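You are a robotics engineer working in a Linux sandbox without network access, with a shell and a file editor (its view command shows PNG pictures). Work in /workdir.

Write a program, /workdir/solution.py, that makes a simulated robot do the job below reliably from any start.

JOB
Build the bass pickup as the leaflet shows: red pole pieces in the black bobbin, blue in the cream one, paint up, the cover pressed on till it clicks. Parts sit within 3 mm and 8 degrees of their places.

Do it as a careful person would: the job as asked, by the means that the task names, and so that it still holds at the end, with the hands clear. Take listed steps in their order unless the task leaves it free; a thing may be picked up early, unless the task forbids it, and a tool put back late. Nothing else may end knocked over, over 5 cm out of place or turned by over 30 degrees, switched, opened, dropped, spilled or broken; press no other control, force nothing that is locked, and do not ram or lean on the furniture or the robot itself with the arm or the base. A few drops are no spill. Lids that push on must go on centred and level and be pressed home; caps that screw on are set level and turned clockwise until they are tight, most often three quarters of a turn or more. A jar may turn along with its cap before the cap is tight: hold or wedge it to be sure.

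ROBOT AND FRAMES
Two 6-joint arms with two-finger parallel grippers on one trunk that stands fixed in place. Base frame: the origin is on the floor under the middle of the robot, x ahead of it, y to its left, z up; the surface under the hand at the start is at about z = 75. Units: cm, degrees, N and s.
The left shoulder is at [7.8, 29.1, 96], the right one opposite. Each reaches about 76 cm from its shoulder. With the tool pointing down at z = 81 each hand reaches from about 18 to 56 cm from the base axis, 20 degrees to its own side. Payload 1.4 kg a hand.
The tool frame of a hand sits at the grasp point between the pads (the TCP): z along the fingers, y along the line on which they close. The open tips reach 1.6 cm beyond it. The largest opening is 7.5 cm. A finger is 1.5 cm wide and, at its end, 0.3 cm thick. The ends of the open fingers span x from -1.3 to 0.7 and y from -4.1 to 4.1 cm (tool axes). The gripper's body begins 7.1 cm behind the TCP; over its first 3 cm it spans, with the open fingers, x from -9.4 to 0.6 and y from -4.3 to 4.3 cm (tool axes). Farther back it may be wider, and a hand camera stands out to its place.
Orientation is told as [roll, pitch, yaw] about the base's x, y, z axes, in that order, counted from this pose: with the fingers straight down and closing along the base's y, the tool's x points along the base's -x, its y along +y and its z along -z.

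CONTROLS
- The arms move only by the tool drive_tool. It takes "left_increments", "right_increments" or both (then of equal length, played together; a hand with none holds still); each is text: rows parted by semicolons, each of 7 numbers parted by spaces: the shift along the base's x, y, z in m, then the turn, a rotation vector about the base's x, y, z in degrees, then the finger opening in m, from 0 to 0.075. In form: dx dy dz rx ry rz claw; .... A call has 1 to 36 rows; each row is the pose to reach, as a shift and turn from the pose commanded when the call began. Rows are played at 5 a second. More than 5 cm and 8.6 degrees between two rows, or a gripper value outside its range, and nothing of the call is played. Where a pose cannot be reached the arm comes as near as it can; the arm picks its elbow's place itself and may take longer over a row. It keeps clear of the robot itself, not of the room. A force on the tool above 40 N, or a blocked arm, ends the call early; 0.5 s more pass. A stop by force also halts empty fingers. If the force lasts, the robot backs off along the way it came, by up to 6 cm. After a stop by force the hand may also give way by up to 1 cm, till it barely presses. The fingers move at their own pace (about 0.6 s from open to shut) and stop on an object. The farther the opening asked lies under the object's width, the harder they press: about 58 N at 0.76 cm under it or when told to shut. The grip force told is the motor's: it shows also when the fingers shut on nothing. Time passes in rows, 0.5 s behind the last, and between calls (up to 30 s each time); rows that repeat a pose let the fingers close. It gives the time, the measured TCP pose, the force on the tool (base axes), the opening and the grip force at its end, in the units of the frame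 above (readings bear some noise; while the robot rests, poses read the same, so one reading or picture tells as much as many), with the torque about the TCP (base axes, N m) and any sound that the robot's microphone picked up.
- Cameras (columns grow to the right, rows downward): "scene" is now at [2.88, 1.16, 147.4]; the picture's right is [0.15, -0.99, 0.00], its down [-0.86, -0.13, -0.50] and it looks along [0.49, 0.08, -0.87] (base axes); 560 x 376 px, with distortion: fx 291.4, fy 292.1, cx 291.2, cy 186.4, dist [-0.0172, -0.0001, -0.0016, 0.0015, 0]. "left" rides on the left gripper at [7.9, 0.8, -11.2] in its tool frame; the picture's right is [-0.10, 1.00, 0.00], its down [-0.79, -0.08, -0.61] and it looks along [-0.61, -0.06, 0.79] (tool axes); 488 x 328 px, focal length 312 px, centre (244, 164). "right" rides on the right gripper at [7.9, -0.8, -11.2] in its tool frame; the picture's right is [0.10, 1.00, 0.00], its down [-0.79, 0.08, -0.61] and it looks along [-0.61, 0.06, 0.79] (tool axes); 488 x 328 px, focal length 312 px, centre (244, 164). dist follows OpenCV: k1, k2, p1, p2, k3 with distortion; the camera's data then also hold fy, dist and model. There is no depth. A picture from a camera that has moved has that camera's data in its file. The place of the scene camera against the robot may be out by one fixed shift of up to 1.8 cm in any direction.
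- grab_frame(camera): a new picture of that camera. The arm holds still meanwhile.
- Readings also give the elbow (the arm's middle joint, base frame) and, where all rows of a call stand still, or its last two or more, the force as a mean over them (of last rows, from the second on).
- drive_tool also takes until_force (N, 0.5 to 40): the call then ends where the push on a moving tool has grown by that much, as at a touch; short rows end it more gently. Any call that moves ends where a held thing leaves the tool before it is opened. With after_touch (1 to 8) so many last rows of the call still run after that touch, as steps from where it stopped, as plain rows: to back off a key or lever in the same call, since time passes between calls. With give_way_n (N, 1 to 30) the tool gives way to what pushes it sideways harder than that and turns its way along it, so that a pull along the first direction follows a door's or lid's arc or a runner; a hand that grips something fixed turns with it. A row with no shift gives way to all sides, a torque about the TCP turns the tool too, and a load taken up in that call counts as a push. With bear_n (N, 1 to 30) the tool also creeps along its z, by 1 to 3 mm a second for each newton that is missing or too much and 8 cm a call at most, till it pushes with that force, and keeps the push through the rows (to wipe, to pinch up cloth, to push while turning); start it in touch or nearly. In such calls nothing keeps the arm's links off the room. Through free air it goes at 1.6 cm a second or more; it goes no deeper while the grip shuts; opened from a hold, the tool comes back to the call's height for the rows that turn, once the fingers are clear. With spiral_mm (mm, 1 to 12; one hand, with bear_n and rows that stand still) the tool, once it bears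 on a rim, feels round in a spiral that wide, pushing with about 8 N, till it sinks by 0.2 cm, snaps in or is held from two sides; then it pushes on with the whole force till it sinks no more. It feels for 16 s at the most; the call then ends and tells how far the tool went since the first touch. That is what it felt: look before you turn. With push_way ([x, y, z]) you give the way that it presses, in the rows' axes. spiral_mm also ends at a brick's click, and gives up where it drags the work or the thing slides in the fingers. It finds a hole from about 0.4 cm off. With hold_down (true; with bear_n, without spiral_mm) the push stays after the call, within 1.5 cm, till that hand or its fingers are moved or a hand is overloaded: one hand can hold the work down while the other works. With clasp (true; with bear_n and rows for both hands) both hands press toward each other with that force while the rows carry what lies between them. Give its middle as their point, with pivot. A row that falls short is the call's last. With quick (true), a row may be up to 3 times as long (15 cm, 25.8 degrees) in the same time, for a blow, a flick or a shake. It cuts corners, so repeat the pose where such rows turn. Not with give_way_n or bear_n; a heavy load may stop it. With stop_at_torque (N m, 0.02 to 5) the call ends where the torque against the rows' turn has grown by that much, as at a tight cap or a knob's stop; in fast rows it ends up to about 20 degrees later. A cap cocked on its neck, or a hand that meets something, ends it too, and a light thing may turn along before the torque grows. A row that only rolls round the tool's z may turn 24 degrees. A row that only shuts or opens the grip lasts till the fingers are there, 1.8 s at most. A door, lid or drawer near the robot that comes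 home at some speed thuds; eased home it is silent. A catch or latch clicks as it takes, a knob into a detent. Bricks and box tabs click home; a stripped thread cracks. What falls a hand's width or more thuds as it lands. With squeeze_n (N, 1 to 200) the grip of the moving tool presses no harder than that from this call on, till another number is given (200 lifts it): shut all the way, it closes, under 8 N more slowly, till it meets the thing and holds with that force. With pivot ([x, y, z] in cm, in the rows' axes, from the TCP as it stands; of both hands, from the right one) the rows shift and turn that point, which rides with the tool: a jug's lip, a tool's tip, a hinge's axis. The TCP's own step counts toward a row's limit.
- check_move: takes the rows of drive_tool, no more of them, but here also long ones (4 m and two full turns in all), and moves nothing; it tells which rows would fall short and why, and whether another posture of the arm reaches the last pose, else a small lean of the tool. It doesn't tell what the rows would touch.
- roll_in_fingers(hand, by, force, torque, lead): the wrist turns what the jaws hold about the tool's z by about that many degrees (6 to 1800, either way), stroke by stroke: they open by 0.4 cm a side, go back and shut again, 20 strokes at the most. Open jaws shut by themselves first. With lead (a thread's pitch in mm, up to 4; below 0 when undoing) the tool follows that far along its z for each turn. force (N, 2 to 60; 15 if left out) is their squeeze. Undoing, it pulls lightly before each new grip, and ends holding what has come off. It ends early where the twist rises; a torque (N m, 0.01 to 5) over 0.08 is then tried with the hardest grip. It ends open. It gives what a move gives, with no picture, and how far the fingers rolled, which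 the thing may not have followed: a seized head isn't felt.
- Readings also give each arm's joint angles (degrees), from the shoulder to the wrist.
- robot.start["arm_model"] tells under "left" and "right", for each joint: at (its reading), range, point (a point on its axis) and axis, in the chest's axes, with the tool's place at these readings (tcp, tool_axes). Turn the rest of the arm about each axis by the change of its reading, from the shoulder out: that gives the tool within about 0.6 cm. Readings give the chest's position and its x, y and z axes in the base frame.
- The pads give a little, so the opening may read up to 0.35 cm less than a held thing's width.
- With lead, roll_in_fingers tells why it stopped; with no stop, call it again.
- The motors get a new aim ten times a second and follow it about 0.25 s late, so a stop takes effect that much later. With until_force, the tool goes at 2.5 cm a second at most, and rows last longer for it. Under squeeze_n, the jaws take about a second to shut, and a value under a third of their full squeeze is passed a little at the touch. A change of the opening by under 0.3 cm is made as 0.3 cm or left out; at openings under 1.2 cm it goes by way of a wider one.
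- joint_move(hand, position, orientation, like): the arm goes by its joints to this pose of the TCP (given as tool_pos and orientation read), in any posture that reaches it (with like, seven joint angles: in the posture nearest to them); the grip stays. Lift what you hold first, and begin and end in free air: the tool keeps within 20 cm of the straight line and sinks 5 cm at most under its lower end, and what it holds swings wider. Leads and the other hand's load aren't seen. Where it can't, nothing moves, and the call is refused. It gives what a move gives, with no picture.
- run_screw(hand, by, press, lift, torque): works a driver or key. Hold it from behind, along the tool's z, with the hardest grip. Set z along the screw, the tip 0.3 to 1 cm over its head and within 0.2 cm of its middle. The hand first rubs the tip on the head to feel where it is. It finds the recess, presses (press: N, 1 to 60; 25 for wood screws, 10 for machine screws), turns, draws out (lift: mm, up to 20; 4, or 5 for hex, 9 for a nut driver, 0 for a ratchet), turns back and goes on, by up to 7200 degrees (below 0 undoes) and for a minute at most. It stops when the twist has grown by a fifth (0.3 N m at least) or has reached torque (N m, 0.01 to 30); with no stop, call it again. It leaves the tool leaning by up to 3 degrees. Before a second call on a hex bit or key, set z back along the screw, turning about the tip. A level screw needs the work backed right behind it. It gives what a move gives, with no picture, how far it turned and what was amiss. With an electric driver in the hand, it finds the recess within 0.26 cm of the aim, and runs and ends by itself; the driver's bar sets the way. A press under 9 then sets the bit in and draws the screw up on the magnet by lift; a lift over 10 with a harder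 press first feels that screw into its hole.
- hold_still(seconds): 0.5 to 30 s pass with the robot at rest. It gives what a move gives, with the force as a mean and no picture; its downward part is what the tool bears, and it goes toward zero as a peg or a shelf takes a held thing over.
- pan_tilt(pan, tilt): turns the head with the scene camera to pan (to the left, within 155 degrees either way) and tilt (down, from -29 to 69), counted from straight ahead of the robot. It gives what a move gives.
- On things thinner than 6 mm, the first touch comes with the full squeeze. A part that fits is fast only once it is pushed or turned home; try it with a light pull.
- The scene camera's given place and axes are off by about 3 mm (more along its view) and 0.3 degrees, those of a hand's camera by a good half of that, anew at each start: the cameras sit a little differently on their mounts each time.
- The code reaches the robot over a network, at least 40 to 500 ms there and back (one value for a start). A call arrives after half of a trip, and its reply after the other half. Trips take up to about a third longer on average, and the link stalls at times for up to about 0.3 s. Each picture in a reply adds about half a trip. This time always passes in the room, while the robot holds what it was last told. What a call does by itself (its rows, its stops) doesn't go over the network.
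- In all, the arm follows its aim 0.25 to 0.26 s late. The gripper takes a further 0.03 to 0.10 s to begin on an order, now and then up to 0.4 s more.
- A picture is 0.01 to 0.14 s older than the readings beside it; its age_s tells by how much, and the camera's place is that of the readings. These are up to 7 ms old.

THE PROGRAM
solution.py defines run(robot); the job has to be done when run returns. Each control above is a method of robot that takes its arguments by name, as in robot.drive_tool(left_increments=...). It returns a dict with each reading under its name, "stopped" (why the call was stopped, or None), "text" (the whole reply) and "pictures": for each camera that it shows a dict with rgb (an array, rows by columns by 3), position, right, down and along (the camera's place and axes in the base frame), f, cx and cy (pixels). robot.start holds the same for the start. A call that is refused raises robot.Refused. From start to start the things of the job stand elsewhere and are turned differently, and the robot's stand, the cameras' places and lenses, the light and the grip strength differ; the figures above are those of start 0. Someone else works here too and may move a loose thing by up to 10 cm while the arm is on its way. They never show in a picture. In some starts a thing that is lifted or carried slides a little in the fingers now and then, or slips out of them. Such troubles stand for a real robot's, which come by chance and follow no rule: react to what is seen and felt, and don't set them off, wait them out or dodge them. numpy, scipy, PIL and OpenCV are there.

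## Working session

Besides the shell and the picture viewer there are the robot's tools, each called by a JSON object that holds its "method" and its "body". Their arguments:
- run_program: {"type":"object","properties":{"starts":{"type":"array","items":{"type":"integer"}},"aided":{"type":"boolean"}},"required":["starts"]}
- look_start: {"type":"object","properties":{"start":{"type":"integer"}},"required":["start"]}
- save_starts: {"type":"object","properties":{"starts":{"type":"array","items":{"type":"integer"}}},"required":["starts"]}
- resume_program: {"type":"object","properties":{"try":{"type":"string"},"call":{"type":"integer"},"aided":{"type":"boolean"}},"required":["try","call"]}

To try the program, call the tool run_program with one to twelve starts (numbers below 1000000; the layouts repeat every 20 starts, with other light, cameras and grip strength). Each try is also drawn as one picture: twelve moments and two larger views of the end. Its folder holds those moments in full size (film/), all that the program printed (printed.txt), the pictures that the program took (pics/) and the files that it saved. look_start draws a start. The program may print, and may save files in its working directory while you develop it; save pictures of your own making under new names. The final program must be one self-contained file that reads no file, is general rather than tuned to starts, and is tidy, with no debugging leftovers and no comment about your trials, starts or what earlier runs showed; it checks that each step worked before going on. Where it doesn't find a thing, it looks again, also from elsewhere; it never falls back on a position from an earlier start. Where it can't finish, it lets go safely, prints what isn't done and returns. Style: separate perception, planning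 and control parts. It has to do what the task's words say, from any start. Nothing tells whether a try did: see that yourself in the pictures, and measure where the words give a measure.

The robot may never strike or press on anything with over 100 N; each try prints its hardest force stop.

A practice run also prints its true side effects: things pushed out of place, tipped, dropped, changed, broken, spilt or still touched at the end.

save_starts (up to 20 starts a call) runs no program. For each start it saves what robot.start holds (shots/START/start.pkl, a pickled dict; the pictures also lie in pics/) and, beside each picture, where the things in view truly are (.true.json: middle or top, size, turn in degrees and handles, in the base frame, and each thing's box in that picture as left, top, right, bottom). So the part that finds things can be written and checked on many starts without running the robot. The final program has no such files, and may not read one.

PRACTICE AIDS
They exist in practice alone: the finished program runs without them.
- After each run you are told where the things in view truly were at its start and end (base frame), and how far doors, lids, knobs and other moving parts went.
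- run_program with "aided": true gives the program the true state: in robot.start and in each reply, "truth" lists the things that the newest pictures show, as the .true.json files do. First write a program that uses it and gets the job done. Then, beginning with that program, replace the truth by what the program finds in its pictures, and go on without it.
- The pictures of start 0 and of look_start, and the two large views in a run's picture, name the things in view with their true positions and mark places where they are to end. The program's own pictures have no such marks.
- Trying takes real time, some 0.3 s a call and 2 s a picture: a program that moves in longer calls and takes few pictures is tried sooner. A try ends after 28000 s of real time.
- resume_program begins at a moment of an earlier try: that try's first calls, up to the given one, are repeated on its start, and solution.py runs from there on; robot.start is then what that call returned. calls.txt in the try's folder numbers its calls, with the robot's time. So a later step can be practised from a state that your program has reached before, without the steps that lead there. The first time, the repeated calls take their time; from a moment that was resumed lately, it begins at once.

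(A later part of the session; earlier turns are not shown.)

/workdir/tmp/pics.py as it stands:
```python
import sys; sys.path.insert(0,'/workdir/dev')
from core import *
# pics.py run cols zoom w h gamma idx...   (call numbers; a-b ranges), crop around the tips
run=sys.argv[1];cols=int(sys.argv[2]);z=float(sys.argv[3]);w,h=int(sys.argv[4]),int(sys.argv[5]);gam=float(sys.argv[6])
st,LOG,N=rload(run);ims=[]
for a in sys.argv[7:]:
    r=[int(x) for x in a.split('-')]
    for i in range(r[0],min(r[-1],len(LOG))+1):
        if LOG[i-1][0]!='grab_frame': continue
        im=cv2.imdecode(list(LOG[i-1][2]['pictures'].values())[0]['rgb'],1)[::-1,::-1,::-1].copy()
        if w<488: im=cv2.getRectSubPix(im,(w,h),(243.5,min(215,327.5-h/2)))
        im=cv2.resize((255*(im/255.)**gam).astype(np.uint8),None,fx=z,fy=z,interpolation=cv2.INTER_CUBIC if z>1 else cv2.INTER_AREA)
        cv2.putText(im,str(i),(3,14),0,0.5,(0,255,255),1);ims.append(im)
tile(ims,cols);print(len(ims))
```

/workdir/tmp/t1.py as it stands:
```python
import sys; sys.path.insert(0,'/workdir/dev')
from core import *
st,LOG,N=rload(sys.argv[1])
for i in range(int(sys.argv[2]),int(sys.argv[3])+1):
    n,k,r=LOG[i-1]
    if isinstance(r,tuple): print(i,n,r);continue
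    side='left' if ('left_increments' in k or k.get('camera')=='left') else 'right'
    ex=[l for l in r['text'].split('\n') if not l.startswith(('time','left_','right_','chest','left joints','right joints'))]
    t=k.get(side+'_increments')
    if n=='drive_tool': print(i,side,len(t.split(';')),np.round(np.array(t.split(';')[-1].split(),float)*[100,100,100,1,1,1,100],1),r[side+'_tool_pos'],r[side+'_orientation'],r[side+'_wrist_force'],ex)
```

```bash
cd /workdir && awk -F'[][]' '$2>=41 && $2<=290' runs/029_start22/say.txt | grep -v "track\| ray\|trial\|pick error" | cut -c1-150 | grep -v "^\[4[0-9]\] found" | head -120
```

```text
[42] PLAN black bobbin [11.86 18.41  0.27] left 40.25 yaw 68 pitch -15 roll 9 2.95
[48] LOOK 9 9 [-0.   0.4 -0.1  0.  -0.   0.1]
[50] LOOK 10 10 [ 0.2  0.3  0.1  0.  -0.   0.1]
[52] LOOK 10 11 [ 0.2  0.3  0.1  0.  -0.   0.1]
[54] grasp SLID [ 0.1 -0.3  0.1 -5.3 -0.2  1.2] 158 189 0 70 91 [ 0.1 -0.3  0.1 -5.3 -0.2  1.2] 2.29
[61] PECK [-0.59 -0.38  9.94] sunk 5.79 lag -0.29 [-0.3  0.1 -0.1] aim [0. 0.]
[63] lowered 0.1 [-0.6 -0.5  0.8 -0.3  0.2 -0.1] 1.39 []
[66] in place black bobbin [-0.2  0.2  0.3 -0.1  0.3 -0. ] 153 180 0
[66] PLAN cream bobbin [ 0.51 25.04  0.6 ] left 3.75 yaw 79 pitch 0 roll 0 4.6
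[73] grasp  [-0.5  0.  -0.5 -0.  -0.5  0.1] 167 179 0 101 105 [-0.4  0.1 -0.9 -0.5 -0.5  0.1] 2.29
[78] grasp  [ 0.8  0.1  0.5 -0.   0.2  0.1] 148 172 0 85 92 [ 0.3  0.   1.4  1.  -0.1  0. ] 2.27
[82] PECK [-0.36 -0.08 10.26] sunk 5.64 lag -0.01 [ 0.1  0.1 -0. ] aim [0. 0.]
[84] lowered 0.8 [-0.4 -0.   8.8  0.1  0.2 -0. ] 1.84 []
[87] in place cream bobbin [-0.1  0.2  0.6 -0.2  0.1  0. ] 175 211 0
[87] PLAN red pole [-9.31 20.21  1.05] left 2.41 yaw -4 pitch 0 roll 0 2.3
[103] PECK [ 0.32 -0.22  4.04] sunk 7.92 lag -0.64 [-0.4  0.3 -0.1] aim [0. 0.]
[105] lowered 0.2 [-0.  -0.3  1.  -0.5  0.4 -0.1] 2.15 []
[108] in place red pole [-0.3 -0.   0.2  0.   0.2 -0. ] 27 33 0.84
[108] PLAN red pole [-5.28 27.45  0.05] left 5.85 yaw 71 pitch 0 roll 0 2.3
[124] PECK [0.01 0.4  3.64] sunk 8.32 lag -0.31 [-0.2  0.5  0. ] aim [0. 0.]
[126] lowered 0.2 [ 0.4 -0.4  0.5 -0.7  0.8 -0.1] 2.08 []
[129] in place red pole [ 0.3  0.   0.5  0.  -0.2  0. ] 31 33 0.8
[129] PLAN red pole [-11.42  22.64   0.05] left 6.58 yaw 32 pitch -10 roll 0 2.3
[136] grasp  [-0.7 -0.  -0.1  0.  -0.  -0. ] 24 25 0.85 40 41 [-0.4  0.1 -1.4 -0.   2.3  0. ] 0.81
[145] grasp SLID [ 2.1 -0.3  2.6  0.2 -7.6 -0.1] 27 33 0.64 26 34 [ 2.1 -0.3  2.6  0.2 -7.6 -0.1] 0.81
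[145] PECK [-0.01 -1.15  2.42] sunk 9.15 lag -0.19 [-7.3 -1.5  0. ] aim [0. 0.]
[147] grasp  [-0.4 -0.1 -0.1  0.  -0.  -0. ] 13 31 0.68 22 29 [-1.  -0.3 -4.   0.3  6.5 -0.1] 0.81
[147] lowered 0.1 [-0.4  1.9  1.2 -7.3 -1.3  0.2] 2.35 []
[150] in place red pole [ 0.2  0.   0.5  0.1 -0.2 -0. ] 24 33 0.69
[150] PLAN red pole [6.86 5.13 1.05] left 7.37 yaw -67 pitch 0 roll 0 2.3
[157] grasp  [-1.   0.  -0.1 -0.  -0.  -0. ] 22 22 0.63 32 34 [-0.9  0.1 -0.2 -0.  -1.2 -0. ] 0.81
[166] grasp SLID [  0.   -0.2   0.6   0.1 -10.2   0. ] 17 23 0.75 21 31 [  0.   -0.2   0.6   0.1 -10.2   0. ] 0.83
[166] PECK [-0.54  0.51  8.3 ] sunk 3.22 lag 3.04 [-8.8 -2.9  0. ] aim [0. 0.]
[171] grasp SLID [ 0.3 -0.   0.7 -0.  -3.5 -0. ] 19 22 0.57 21 28 [ 0.3 -0.   0.7 -0.  -3.5 -0. ] 0.83
[173] PECK [-0.    0.09  5.62] sunk 6.37 lag 0.71 [-0.   0.2 -0.2] aim [0. 0.]
[173] lowered 0.65 [ 0.1  0.1  5.6 -0.   0.2 -0.2] 3.36 []
[176] in place red pole [-0.3 -0.   3.7  0.   0.2 -0. ] 31 33 0.73
[182] in place cream bobbin [-0.1  0.1  0.1 -0.5 -0.1 -0.1] 161 197 0
[182] in place cream bobbin [-0.1  0.   0.3 -0.4  0.2 -0.2] 169 191 0
[182] in place cream bobbin [-0.1 -0.1  0.2  0.1  0.6  0.1] 178 199 0
[182] in place black bobbin [-0.   0.   4.2 -1.3  0.1  0.1] 36 103 0
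[182] in place black bobbin [-0.1 -0.2  0.2  0.   0.2  0. ] 49 140 0
[182] in place black bobbin [ 0.1 -0.  -0.1  0.1  0.4 -0. ] 55 134 0
[182] in place red pole [-0.3 -0.1  0.1  0.3  0.8 -0. ] 67 71 0.74
[182] in place red pole [-0.2 -0.5  0.5 -1.   0.6 -0. ] 67 71 0.6
[182] in place red pole [-0.  -0.1 -0.3 -0.3  0.1  0. ] 69 71 0.81
[182] in place red pole [-0.2 -0.  -2.   0.1  0.4 -0. ] 19 64 -0.76
[182] in place red pole [ 0.   0.   4.1 -0.  -0.1  0. ] 16 72 -0.32
[182] in place red pole [ 0.  -0.4 12.5 -2.2 -0.1 -0. ] 24 71 -0.03
[182] in place red pole [ 0.1  0.1 -6.1  0.3 -0.3 -0. ] 13 70 -0.19
[182] in place red pole [-0.3 -0.2 -8.3 -0.9  0.5  0. ] 18 71 0.11
[182] in place red pole [-0.1  0.2 -8.8  0.7 -0.   0. ] 29 71 -0.12
[182] in place red pole [-0.1 -0.   3.1 -0.2 -0.   0. ] 15 71 -0.55
[182] in place red pole [ 0.1  0.   3.4  0.4 -0.3 -0. ] 23 72 -0.19
[182] in place red pole [ 0.1 -0.2  3.2 -1.  -0.2  0. ] 23 71 -0.41
[182] TROUBLE Trying again: a part has left its place. ['fetch', 'fit', 'audit']
[216] LOOK 309 441 [ 4.  -2.1 -1.1 -0.1 -0.3 -0.1]
[220] found black cover [  4.05 -16.5    1.05] 0 0.87
[220] found black bobbin [ 2.23 -0.85  1.68] 14 0.76
[220] found red pole [0.63 0.58 0.75] 90 0.82
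[220] found blue pole [ -2.57 -24.25   1.05] 0 0.89
[220] found blue pole [ 10.2  -23.63   1.05] 0 0.88
[220] found blue pole [ -5.39 -28.95   0.05] 0 0.84
[220] found blue pole [-11.63 -19.43  -0.53] 90 0.79
[227] LOOK 0 0 [-0. -0. -0.  0.  0.  0.]
[246] LOOK 0 0 [-0.  0.  0. -0.  0.  0.]
[252] LOOK 341 428 [ 3.1 -3.1  0.5 -0.1 -0.1  0.4]
[256] LOOK 295 324 [ 4.   0.3 -1.  -0.2 -0.3  0.2]
[258] found black cover [  4.05 -16.52   1.05] 0 0.85
[258] found black bobbin [ 2.23 -0.86  1.67] 14 0.74
[258] found red pole [0.64 0.59 0.75] 90 0.81
[258] found red pole [18.88 39.23 -0.53] 90 0.57
[258] found red pole [ 0.4  -2.64  0.77] 90 0.5
[258] found blue pole [ -2.57 -24.23   1.05] 0 0.92
[258] found blue pole [ 10.18 -23.64   1.05] 0 0.89
[258] found blue pole [ -5.38 -28.95   0.05] 0 0.87
[258] found blue pole [-11.63 -19.44  -0.53] 90 0.85
[265] in place cream bobbin [-0.1  0.1  0.2 -0.7 -0.1 -0.2] 150 179 0
[265] in place cream bobbin [-0.  -0.   0.2 -0.4  0.2 -0.2] 170 178 0
[265] in place cream bobbin [-0.1 -0.   0.2  0.1  0.5  0. ] 173 189 0
[265] in place red pole [-0.3 -0.1  0.1  0.2  0.7 -0. ] 65 71 0.77
[265] in place red pole [-0.2 -0.4  0.3 -1.2  0.7 -0. ] 63 71 0.6
[265] in place red pole [-0.  -0.  -0.3  0.6  0.3 -0. ] 70 71 0.82
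[265] PLAN black bobbin [ 2.23 -0.86  1.67] left 49.23 yaw -126 pitch -2 roll -1 4.6
[275] set down [7.  2.5 1.2] 0 pitch 13.25
[280] down -0.22 0 0.15
[288] inspected red pole [ 1.01 -1.8   0.75] [ 0.61  0.84 -0.02] 90 [-0.73 -0.68  0.  ] 0.86
[288] TROUBLE Trying again: the red pole can't be gripped. ['fetch']
```

```bash
cd /workdir && python3 tmp/pics.py 029_start56 4 1.5 240 220 0.7 186-213; python3 tmp/t1.py 029_start56 192 205; cp tmp/a.png tmp/b.png; python3 tmp/pics.py 029_start22 4 1.5 240 220 0.7 162-182; python3 tmp/t1.py 029_start22 163 182
```

```text
13
192 right 13 [-0.1  0.4 -0.5  0.6  0.3  0.7  0. ] [47.71, 7.04, 82.21] [-2.0, -32.2, 43.8] [-0.3, 0.1, 2.5] []
194 right 18 [-0.1 -0.  -1.  -0.2 -0.1 -0.2  0. ] [47.58, 7.13, 81.37] [-2.4, -32.7, 43.8] [-8.1, -6.2, 3.1] []
196 right 3 [ 0.   0.  -0.6  0.   0.   0.   0. ] [47.59, 7.13, 81.15] [-2.3, -32.8, 43.7] [1.1, 2.0, 11.1] []
198 right 20 [ 0.2  0.3  0.6  0.1  0.1 -0.   0. ] [48.78, 8.1, 82.4] [-2.8, -36.0, 44.0] [-0.6, -0.4, 9.0] []
200 right 19 [-1.4 -1.1 -0.1  0.   0.  -0.   0. ] [46.05, 6.19, 81.41] [-1.6, -32.0, 43.6] [-1.9, -0.5, 7.6] []
202 right 4 [ 0.   0.  -0.7  0.   0.   0.   0. ] [46.1, 6.32, 80.5] [-1.4, -32.2, 43.6] [-1.5, 0.6, 3.9] []
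204 right 4 [0.  0.  0.  0.  0.  0.  1.6] [46.17, 6.4, 80.45] [-1.5, -32.4, 43.7] [-0.7, -0.7, 3.2] []
205 right 6 [ 0.  -0.   3.   0.   0.   0.   1.6] [46.39, 6.45, 82.88] [-1.8, -32.8, 43.7] [0.6, 2.4, -3.4] []
10
163 left 12 [ 0.1 -0.2 -0.8 -0.4  0.1 -0.3  0. ] [40.41, 10.94, 80.3] [-1.7, 0.6, -73.5] [-0.9, -1.7, 3.1] []
165 left 18 [-0.   0.  -1.1  0.  -0.   0.3  0. ] [40.22, 11.29, 79.55] [-1.3, 1.6, -73.2] [-0.8, -0.2, 7.8] []
167 left 8 [ -0.1  -0.    3.2  10.2   1.5 -15.2   0. ] [40.31, 10.67, 82.18] [-1.4, 9.7, -87.8] [-7.2, 5.5, 1.2] []
168 left 12 [ 0.  -0.  -1.6 -0.  -0.   0.   0. ] [40.3, 10.95, 80.79] [-1.5, 11.0, -88.3] [0.2, -0.5, 2.0] []
170 left 12 [ 0.  -0.1 -0.8  0.1 -0.  -0.4  0. ] [40.32, 10.8, 80.03] [-1.1, 11.2, -88.5] [-2.8, 0.9, 1.7] []
172 left 18 [-0.   0.  -1.   3.4  0.4 -0.   0. ] [40.34, 10.87, 79.15] [-1.8, 14.6, -88.8] [-1.5, -1.0, 3.6] []
174 left 4 [0.  0.  0.  0.  0.  0.  1.6] [40.3, 10.93, 79.04] [-1.8, 14.5, -88.8] [0.8, -1.1, 1.3] []
175 left 6 [ 0.  -0.   3.   0.   0.   0.   1.6] [40.47, 10.86, 81.5] [-1.6, 14.3, -88.7] [0.5, -1.8, -3.3] []
177 left 7 [ -1.4  -2.1   1.9 -27.7  -3.6  11.3   7.5] [38.83, 8.93, 83.58] [-1.6, -12.7, -78.1] [4.8, -3.1, -0.9] []
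179 left 10 [-0.2 -0.3 -0.   1.2 -0.  44.9  7.5] [38.55, 8.45, 83.55] [-1.0, -12.0, -33.6] [6.5, -3.0, -1.6] []
181 left 10 [ 0.  -0.4  0.   1.2  0.1 45.1  7.5] [38.82, 7.84, 83.85] [-0.1, -12.6, 11.4] [-5.1, 4.6, -0.7] []
```

View /workdir/tmp/b.png

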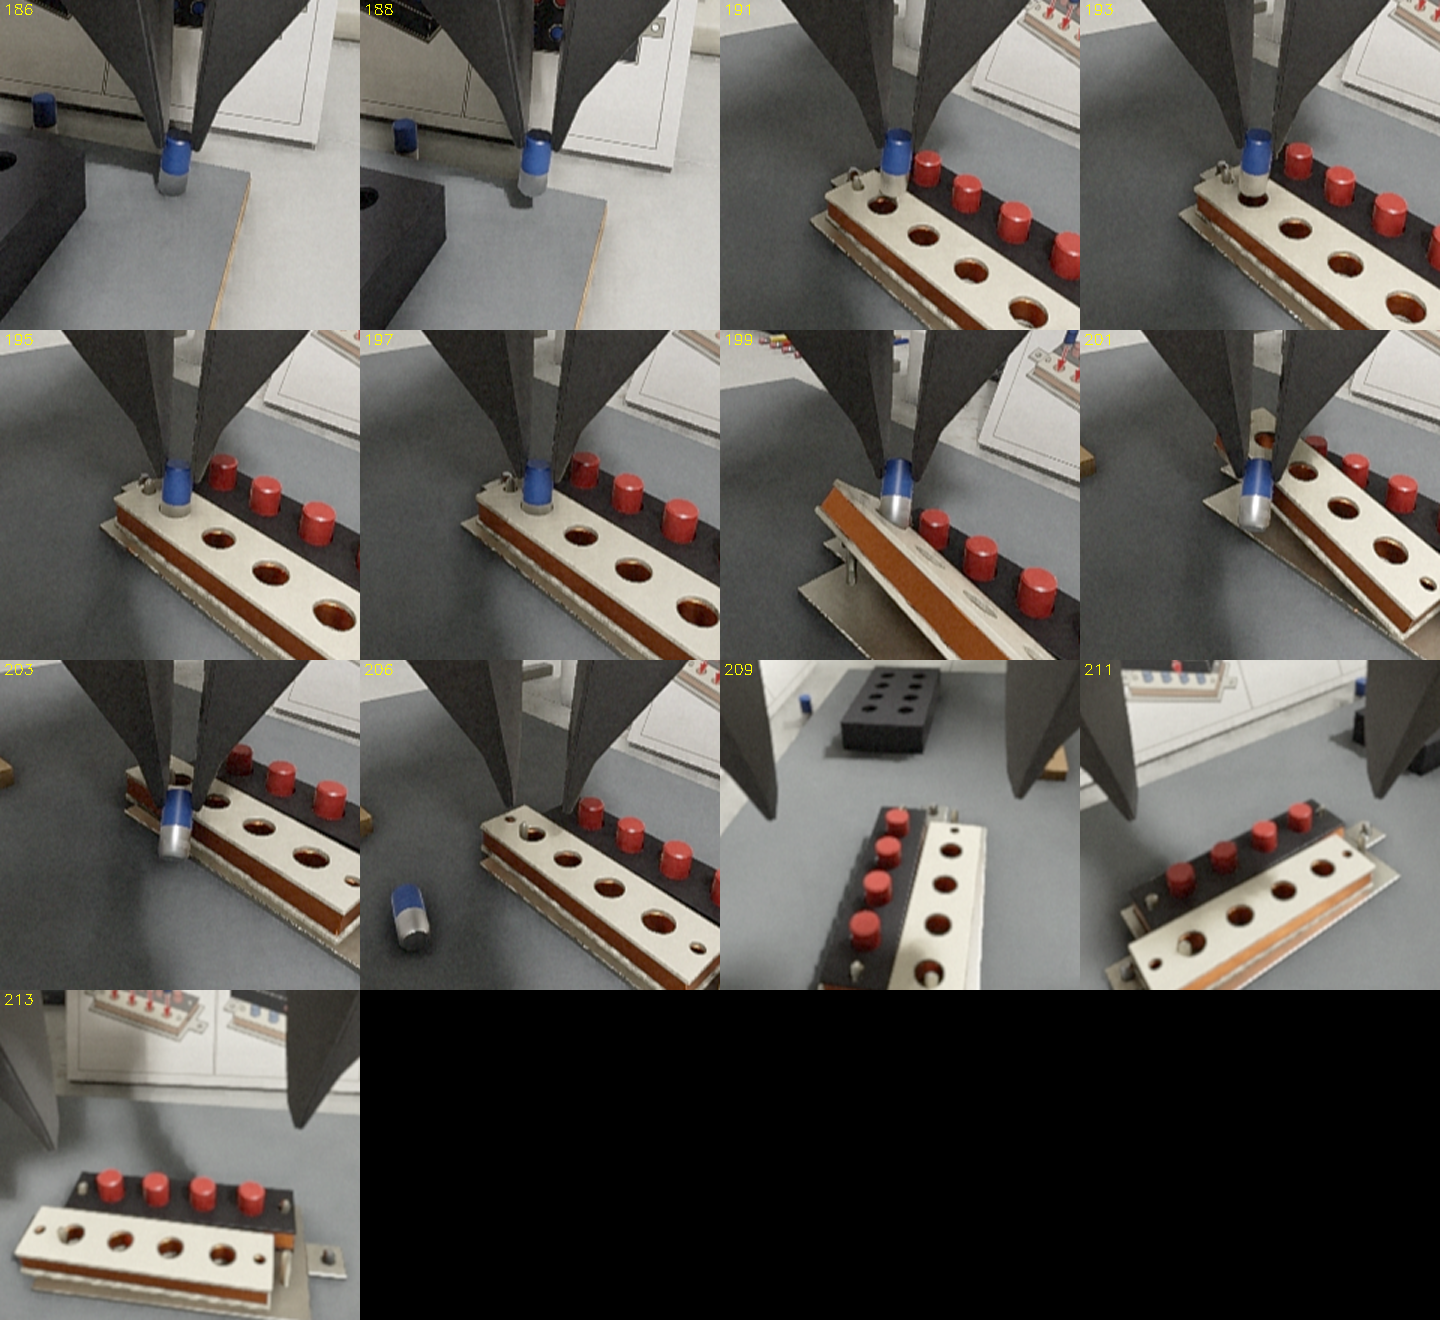

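View /workdir/tmp/a.png

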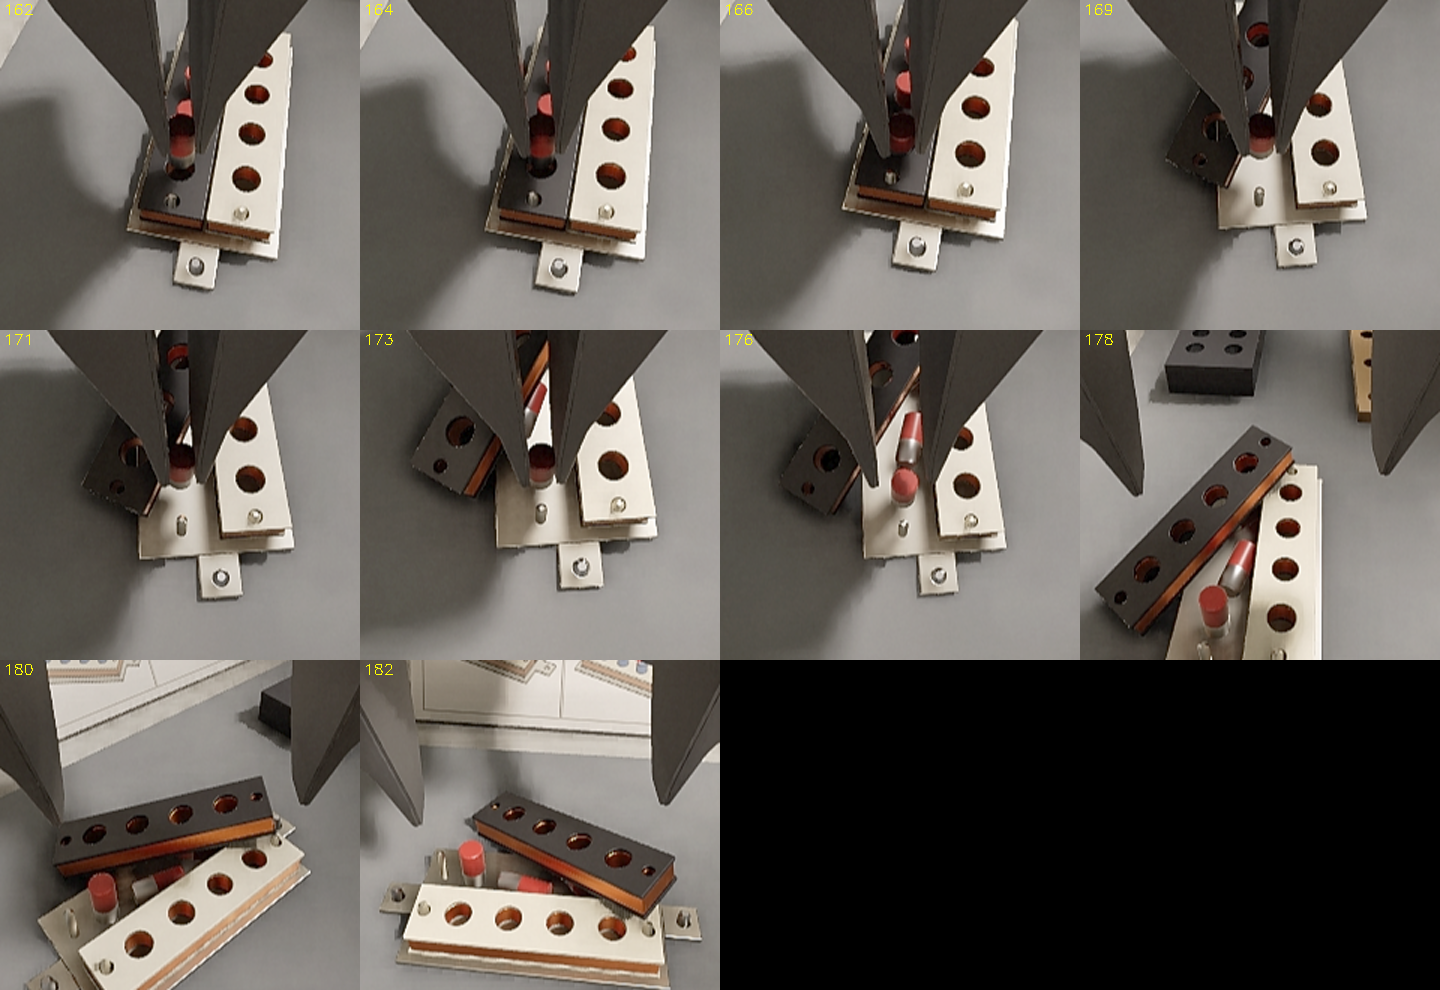

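```bash
cd /workdir && cp -r src bak/src_c7b && wc -l src/* && cat src/j_assembly.py
```

```text
   167 src/a_geometry.py
   140 src/b_shapes.py
   254 src/c_vision.py
   177 src/d_calibration.py
   223 src/e_scene.py
   322 src/f_finding.py
   361 src/g_planning.py
   164 src/h_control.py
   169 src/i_workshop.py
   208 src/j_assembly.py
   161 src/k_job.py
  2346 total
# ======================================================================================
# Control: handling the parts
# ======================================================================================

class Aimer:
    """Chooses where to try next for a hole whose measured place may be a little off."""

    SCATTER = 0.05

    def __init__(self, capture):
        self.capture = capture
        self.places = np.random.default_rng(0).normal(size=(400, 2)) * np.repeat([0.04, 0.12], 200)[:, None]
        self.weights = np.ones(len(self.places))
        self.offset = np.zeros(2)

    def missed(self, offset):
        self.weights *= 1 - 0.85 * np.exp(-0.5 * ((self.places - offset) ** 2).sum(1) / self.capture ** 2)
        apart = ((self.places[:, None] - self.places) ** 2).sum(2)
        self.offset = self.places[(np.exp(-0.5 * apart / (self.capture ** 2 + self.SCATTER ** 2)) @ self.weights).argmax()]


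class Assembler(Workshop):
    """Takes parts, sets them down and puts them in their places."""

    def track(self, part, found, picture):
        """Brings a loose part's pose up to date from one picture, near the pose it was found in.
        Gives False if the picture speaks against its being there."""
        lean = 1.0 if part.tilt > 3 else 0.2
        spread = pole_spread(part, 0.25, 0.1) if part.kind == "pole" else (0.25, 0.25, 0.1, lean, lean, 2)
        fit = follow(part.at(found), picture, spread, self.scene.around(part))
        say('track', tw(fit.x), fit.matched, fit.shown, round(getattr(fit, 'paint', 0), 2))
        if fit.seen:
            part.pose = fit.pose
        return fit.seen or fit.shown < 60

    def pick(self, part, hand, pose, opening):
        """Grips a loose part with the hand at a pose, and lifts it."""
        found, grip, up = part.pose, part.pose.inv @ pose, upward(pose)
        lift = next((h for h in (1.2, 1.6, 2.0, 2.5, 3.0) if self.scene.clearance([pose.shifted(up * h)], opening) > 0.7
                     and (pose(TIP) + up * h)[2] > part.top + 0.5), 3.0)
        hand.aim = pose
        self.travel(hand, pose.shifted(up * (lift + 1)), opening)
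        aim = pose.shifted(up * lift)
        hand.descend(aim, 1.0)
        if not self.track(part, found, self.look(hand)):
            raise Trouble(f"the {part} isn't where it was")
        hand.learn(aim)
        free_thrust, across = hand.upthrust, pose.R[:2, 1]
        leeway = max(0, opening / 2 - part.half[0] - 0.6) * (part.kind != "pole" and part.tilt < 3)
        for slack in (0, 0.03, 0.06, 0.1, 0.15):
            aim = part.pose @ grip
            hand.descend(aim, lift)
            self.track(part, found, self.look(hand))
            error = hand.pose(TIP) - (part.pose @ grip)(TIP)
            say('pick error', error * 10, 'lag', hand.lag * 10, 'thrust', hand.upthrust - free_thrust)
            resting = hand.upthrust - free_thrust > 3.5
            aside = np.linalg.norm(error[:2] - across * np.clip(error[:2] @ across, -leeway, leeway))
            if aside < 0.18 + slack and -0.12 - slack < error[2] < (0.3 if resting else 0.12 + slack):
                break
            hand.learn(aim.shifted(EZ * error[2] * resting), 0.8)
        else:
            raise Trouble(f"the {hand.side} hand doesn't get to the {part}")
        grasp = hand.pose.inv @ part.pose
        hand.grip(HANDLING[part.kind].squeeze)
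        hand.load, hand.grasp = part, self.squared(part, grasp, hand.width)
        self.look(hand)
        hand.shift(up * 2.0, 0.5)
        self.look(hand)

    @staticmethod
    def squared(part, grasp, width):
        """The pose in the hand that the closing fingers push a part into."""
        held = part.at(grasp)
        axis = grasp.R[:, 2 if part.kind == "pole" else 1]
        R = turn_onto(axis, axis * ([0, 1, 0] if part.kind == "pole" and by_the_ends(grasp) else [1, 0, 1])) @ grasp.R
        if part.kind != "pole" and width < 2 * part.half[0] + 0.04:
            R = turn_onto(R[:, 0], EY * np.sign(R[1, 0])) @ R
        return Pose(R, held.middle * [1, 0, 1] + R[:, 2] * part.half[2])

    def let_go(self, hand, opening):
        hand.release(opening)
        hand.shift(upward(hand.pose) * 3.0, 0.6)

    def set_down(self, hand):
        """Puts the held part on a free spot of the board, to be gripped anew."""
        part = hand.load
        self.look(hand)
        goal = self.planner.set_down(hand, part, hand.grasp)
        if goal is None:
            raise Trouble(f"no room to set the {part} down")
        aim = goal @ hand.grasp.inv
        say('set down', goal.p, round(part.at(goal).tilt), 'pitch', self.planner.standing_pitch(hand.grasp))
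        self.travel(hand, aim.shifted(EZ * 2.0))
        hand.descend(aim.shifted(EZ * 0.6), 1.4)
        self.look(hand)
        hand.learn(aim.shifted(EZ * 0.6))
        height = part.at(aim @ hand.grasp).solid().surface()[:, 2].min()
        hand.descend(aim.shifted(-EZ * (height + 0.1)), 1.8)
        self.look(hand)
        say('down', part.solid().surface()[:, 2].min(), round(part.tilt), hand.lag)
        self.let_go(hand, hand.loosened)

    def put_aside(self, hand):
        """Sets the held part down: by sight, else by feel, else it is let go where it is."""
        for way in (self.set_down, self.set_down_blind, self.back_off):
            with contextlib.suppress(Trouble):
                if hand.load:
                    way(hand)

    def set_down_blind(self, hand):
        self.travel(hand, self.planner.dropping(hand))
        free_lag = hand.lag
        while hand.lag < free_lag + 0.3 and hand.pose(TIP)[2] > 0.5:
            hand.shift(-EZ * 0.3, 0.15)
        hand.load.pose = hand.pose @ hand.grasp
        self.let_go(hand, hand.loosened)

    @staticmethod
    def back_off(hand):
        """Opens the fingers and rises from wherever the hand is, away from the robot's body."""
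        for step in (lambda: hand.release(hand.loosened),
                     lambda: hand.shift(EZ * 2), lambda: hand.shift(np.array([1.5, 0, 3]))):
            with contextlib.suppress(Trouble):
                step()

    def insert(self, hand, slot):
        """Tries the held part on its place until it goes in, and lets it go there. Gives whether it did."""
        part, handling = hand.load, HANDLING[slot.kind]
        planned = None
        for each in self.hands:
            each.clicked = False
        for _ in range(14):
            if planned is None or not self.alike(planned, hand.grasp):
                choice, planned = self.planner.insertion(hand, part, hand.grasp, slot), hand.grasp
                if choice is None:
                    return False
                goal, aimer = choice[1], Aimer(handling.capture)
                free_lag = self.line_up(hand, goal.shifted(EZ * handling.rim))
                continue
            aimed = part.at(goal.shifted(np.r_[aimer.offset, handling.rim]))
            aim = aimed.pose @ hand.grasp.inv
            hand.descend(aim, 1.7, handling.push)
            picture = self.look(hand)
            sunk, held_up = aimed.top - part.top, hand.lag - free_lag
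            say('PECK', (part.foot - slot.foot) * 10, 'sunk', sunk * 10, 'lag', held_up * 10, tw(goal.twist_to(part.pose))[3:], 'aim', aimer.offset * 10)
            landed = picture.on_level(picture.project(part.foot), aimed.foot[2]) if part.kind == "pole" else part.foot
            if sunk > handling.entered and held_up < 0.28 and self.lower(hand, slot, goal):
                return True
            if part.kind == "pole" and 0.05 < abs(sunk) < 0.4:
                hand.grasp = hand.pose.inv @ part.pose.shifted(landed - part.foot)
            yaw = part.pose.twist_to(goal)[5] * (part.kind != "pole")
            aimer.missed((landed - slot.foot)[:2])
            miss = (aim @ hand.grasp)((0, 0, -2 * part.half[2])) - landed
            hand.trim = hand.trim + 0.6 * np.r_[miss[:2], 0, 0, 0, yaw]
            say('   ray', (landed - slot.foot)[:2] * 10)
        return False

    @staticmethod
    def alike(grasp, other):
        return np.linalg.norm(grasp.p - other.p) < 0.35 and angle_between(grasp.R[:, 2], other.R[:, 2]) < 4

    def line_up(self, hand, pose):
        """Learns how the hand must be aimed to bring the held part down on a pose. Gives its lag in free air."""
        self.travel(hand, pose.shifted(EZ * 2.4) @ hand.grasp.inv)
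        for height in (1.0, 0.3):
            aim = pose.shifted(EZ * height) @ hand.grasp.inv
            hand.descend(aim, 1.5)
            self.look(hand)
            say('trial', tw(pose.twist_to(hand.load.pose)), 'lag', hand.lag * 10)
            hand.learn(aim)
        return hand.lag

    def lower(self, hand, slot, goal):
        """Takes a part that has entered its place down as far as the fingers allow, and lets it go."""
        part, handling = hand.load, HANDLING[slot.kind]
        height = self.planner.release_height(goal @ hand.grasp.inv, slot, part) or handling.rim - 0.55
        way = part.pose.p[2] - goal.p[2] - height
        if way > 0.1:
            hand.shift(-EZ * way, 0.2)
            self.look(hand)
        say('lowered', height, tw(goal.twist_to(part.pose)), hand.lag * 10, extra(hand.reply))
        if part.pose.p[2] - goal.p[2] > min(height + 0.35, handling.rim - 0.4):
            return False
        self.let_go(hand, handling.release)
        part.pose = goal
        return True

    def press(self, part, height, force, along=0.0):
        """Pushes a part that sits too high down with the closed finger tips, until it clicks or
        the force is reached. Gives the hand that did it."""
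        plan = self.planner.pressing(part, part.pose.p + [0, along, height])
        if plan is None:
            raise Trouble(f"the {part} can't be pressed")
        _, hand, pose = plan
        aim = pose.shifted(EZ * 0.5)
        self.travel(hand, aim.shifted(EZ * 2), 0)
        for _ in range(2):
            hand.descend(aim, 1.5)
            self.look(hand)
            hand.learn(aim)
        above = hand.command
        try:
            while not hand.clicked and hand.push < force and above.p[2] - hand.command.p[2] < 6:
                hand.shift(-EZ * 0.4, 0.2)
                say('press', hand.lag * 10, hand.pose(TIP), hand.reply[hand.side + '_wrist_force'], extra(hand.reply))
        finally:
            hand.play(paced([hand.command, above.shifted(EZ * 2.5)], 0.8))
        return hand
```

```bash
cd /workdir && cat src/k_job.py
```

```text
# ======================================================================================
# The job
# ======================================================================================

class Job(Assembler):
    """Works through the leaflet, checks each step, and begins afresh where one goes wrong."""

    STEPS_PER_PART, TROUBLES_PER_PART = 30, 9

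    def __init__(self, robot):
        super().__init__(robot)
        self.slots = slots()
        self.stale, self.audited, self.latched = True, False, False

    def loose(self):
        return [part for part in self.scene.parts if not part.fitted]

    def empty_slots(self):
        fitted = [part for part in self.scene.parts if part.fitted]
        return [slot for slot in self.slots if not any(slot.matches(part, 0.1) for part in fitted)]

    def review(self):
        """Looks over the whole table. Loose parts that sit in their places count as fitted."""
        self.take_stock(self.empty_slots())
        for slot, part in itertools.product(self.empty_slots(), self.loose()):
            if slot.matches(part, 0.2):
                part.pose, part.fitted = slot.pose, True
        self.stale = False
        self.audit()

    def place_views(self):
        """Slanting pictures of the baseplate, which show how high the parts on it sit."""
        return self.close_views(1.5 * EZ, 19, ((-45, -14), (0, -14), (45, -14)))

    def audit(self):
        """Checks the fitted parts from several sides, and presses down those that sit too high."""
        fitted = [part for part in self.scene.parts if part.fitted]
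        pictures = self.place_views() if fitted else []
        for part in fitted if all(part.kind != "cover" for part in fitted) else []:
            height = height_in_place(part, pictures, self.scene)
            if 0.22 < height < np.inf:
                self.press(part, height, 8)
                pictures = self.place_views()
                height = height_in_place(part, pictures, self.scene)
            if height > 0.35:
                self.scene.parts.remove(part)
                self.stale = True
        if self.stale:
            raise Trouble("a part has left its place")
        self.audited = True

    def fit(self, hand, slot):
        """Puts the held part in its slot and checks that it is there; else sets it down for a new grip."""
        part = hand.load
        self.audited = False
        if not self.insert(hand, slot):
            return self.set_down(hand)
        part.fitted = True
        if part.kind != "cover" and not height_in_place(part, [self.look(hand)], self.scene) < 0.25:
            self.audit()

    def fetch(self, parts, slot):
        """Takes the handiest of the parts to a slot, or off the baseplate if there is none."""
        plans = {part: self.planner.grip(part, slot) for part in parts}
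        part = min(parts, key=lambda p: (p.sureness >= 0.5, plans[p][0] if plans[p] else np.inf))
        if part.sureness < (0.5 if plans[part] and (part.kind != "pole" or part.tilt < 3) else 1):
            return self.inspect(part)
        if not plans[part]:
            raise Trouble(f"the {part} can't be gripped")
        _, hand, pose, opening = plans[part]
        say('PLAN', str(part), part.middle, hand.side, plans[part][0], 'yaw', round(np.degrees(np.arctan2(-pose.R[1, 0], -pose.R[0, 0]))), 'pitch', round(np.degrees(np.arcsin(pose.R[2, 0]))), 'roll', round(np.degrees(np.arcsin(pose.R[2, 1]))), opening)
        part.sureness = 0.0
        self.pick(part, hand, pose, opening)
        if slot:
            self.fit(hand, slot)
        else:
            self.set_down(hand)

    def latch(self):
        """Presses the cover until it has clicked and sits on the baseplate."""
        cover = next(part for part in self.scene.parts if part.kind == "cover")
        for force, along in ((25, 0), (34, 0), (34, 3.0), (34, -3.0)):
            height = height_in_place(cover, self.place_views(), self.scene)
            if height > 0.9:
                self.scene.parts.remove(cover)
                self.stale = True
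                raise Trouble("the cover isn't in its place")
            self.latched = any(hand.clicked for hand in self.hands)
            if self.latched:
                return
            self.press(cover, 0.2, force, along)
        raise Trouble("the cover doesn't click")

    def advance(self):
        """Takes the next step toward the finished pickup."""
        slot = next(iter(self.empty_slots()), None)
        wanted = [part for part in self.loose() if str(part) == str(slot)]
        intruders = [part for part in self.loose()
                     if (np.abs(part.solid().surface()[:, :2]) < np.add(PLATE_HALF, 0.1)).all(1).any()]
        if slot is None:
            self.latch()
        elif self.stale:
            self.review()
        elif intruders:
            self.fetch([max(intruders, key=lambda part: part.top)], None)
        elif not wanted:
            self.stale = True
            raise Trouble(f"no {slot} is to be seen")
        elif slot.kind == "cover" and not self.audited:
            self.audit()
        else:
            self.fetch(wanted, slot)

    def recover(self):
        """Notes where the work failed, frees the hands of what they hold, and lifts them clear."""
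        for hand in self.hands:
            if hand.aim:
                self.planner.failures.append((hand, hand.aim))
            if hand.load and hand.holds:
                self.put_aside(hand)
            elif hand.load:
                self.scene.parts.remove(hand.load)
                hand.load, self.stale = None, True
            if hand.aim and not hand.load:
                with contextlib.suppress(Trouble):
                    hand.shift(upward(hand.pose) * 2.0)

    def withdraw(self):
        """Takes both hands out of the way."""
        for hand in sorted(self.hands, key=lambda h: h.pose.p[2]):
            for _ in range(3):
                try:
                    self.park(hand)
                except Trouble as trouble:
                    say('UNSAFE', trouble)
                    self.back_off(hand)

    def work(self):
        steps, troubles, fewest = 0, 0, len(self.slots)
        while not self.latched and steps < self.STEPS_PER_PART and troubles < self.TROUBLES_PER_PART:
            steps += 1
            for hand in self.hands:
                hand.aim = None
            try:
                self.advance()
            except Trouble as trouble:
                print(f"Trying again: {trouble}.")
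                troubles += 1
                self.stale |= troubles % 3 == 2
                self.recover()
            if len(self.empty_slots()) < fewest:
                steps, troubles, fewest = 0, 0, len(self.empty_slots())
        self.withdraw()
        undone = [f"{slot} not fitted" for slot in self.empty_slots()] + ["cover not latched"] * (not self.latched)
        print("Not done: " + ", ".join(undone) + "." if undone else "The pickup is built.")


def run(robot):
    Job(robot).work()
```

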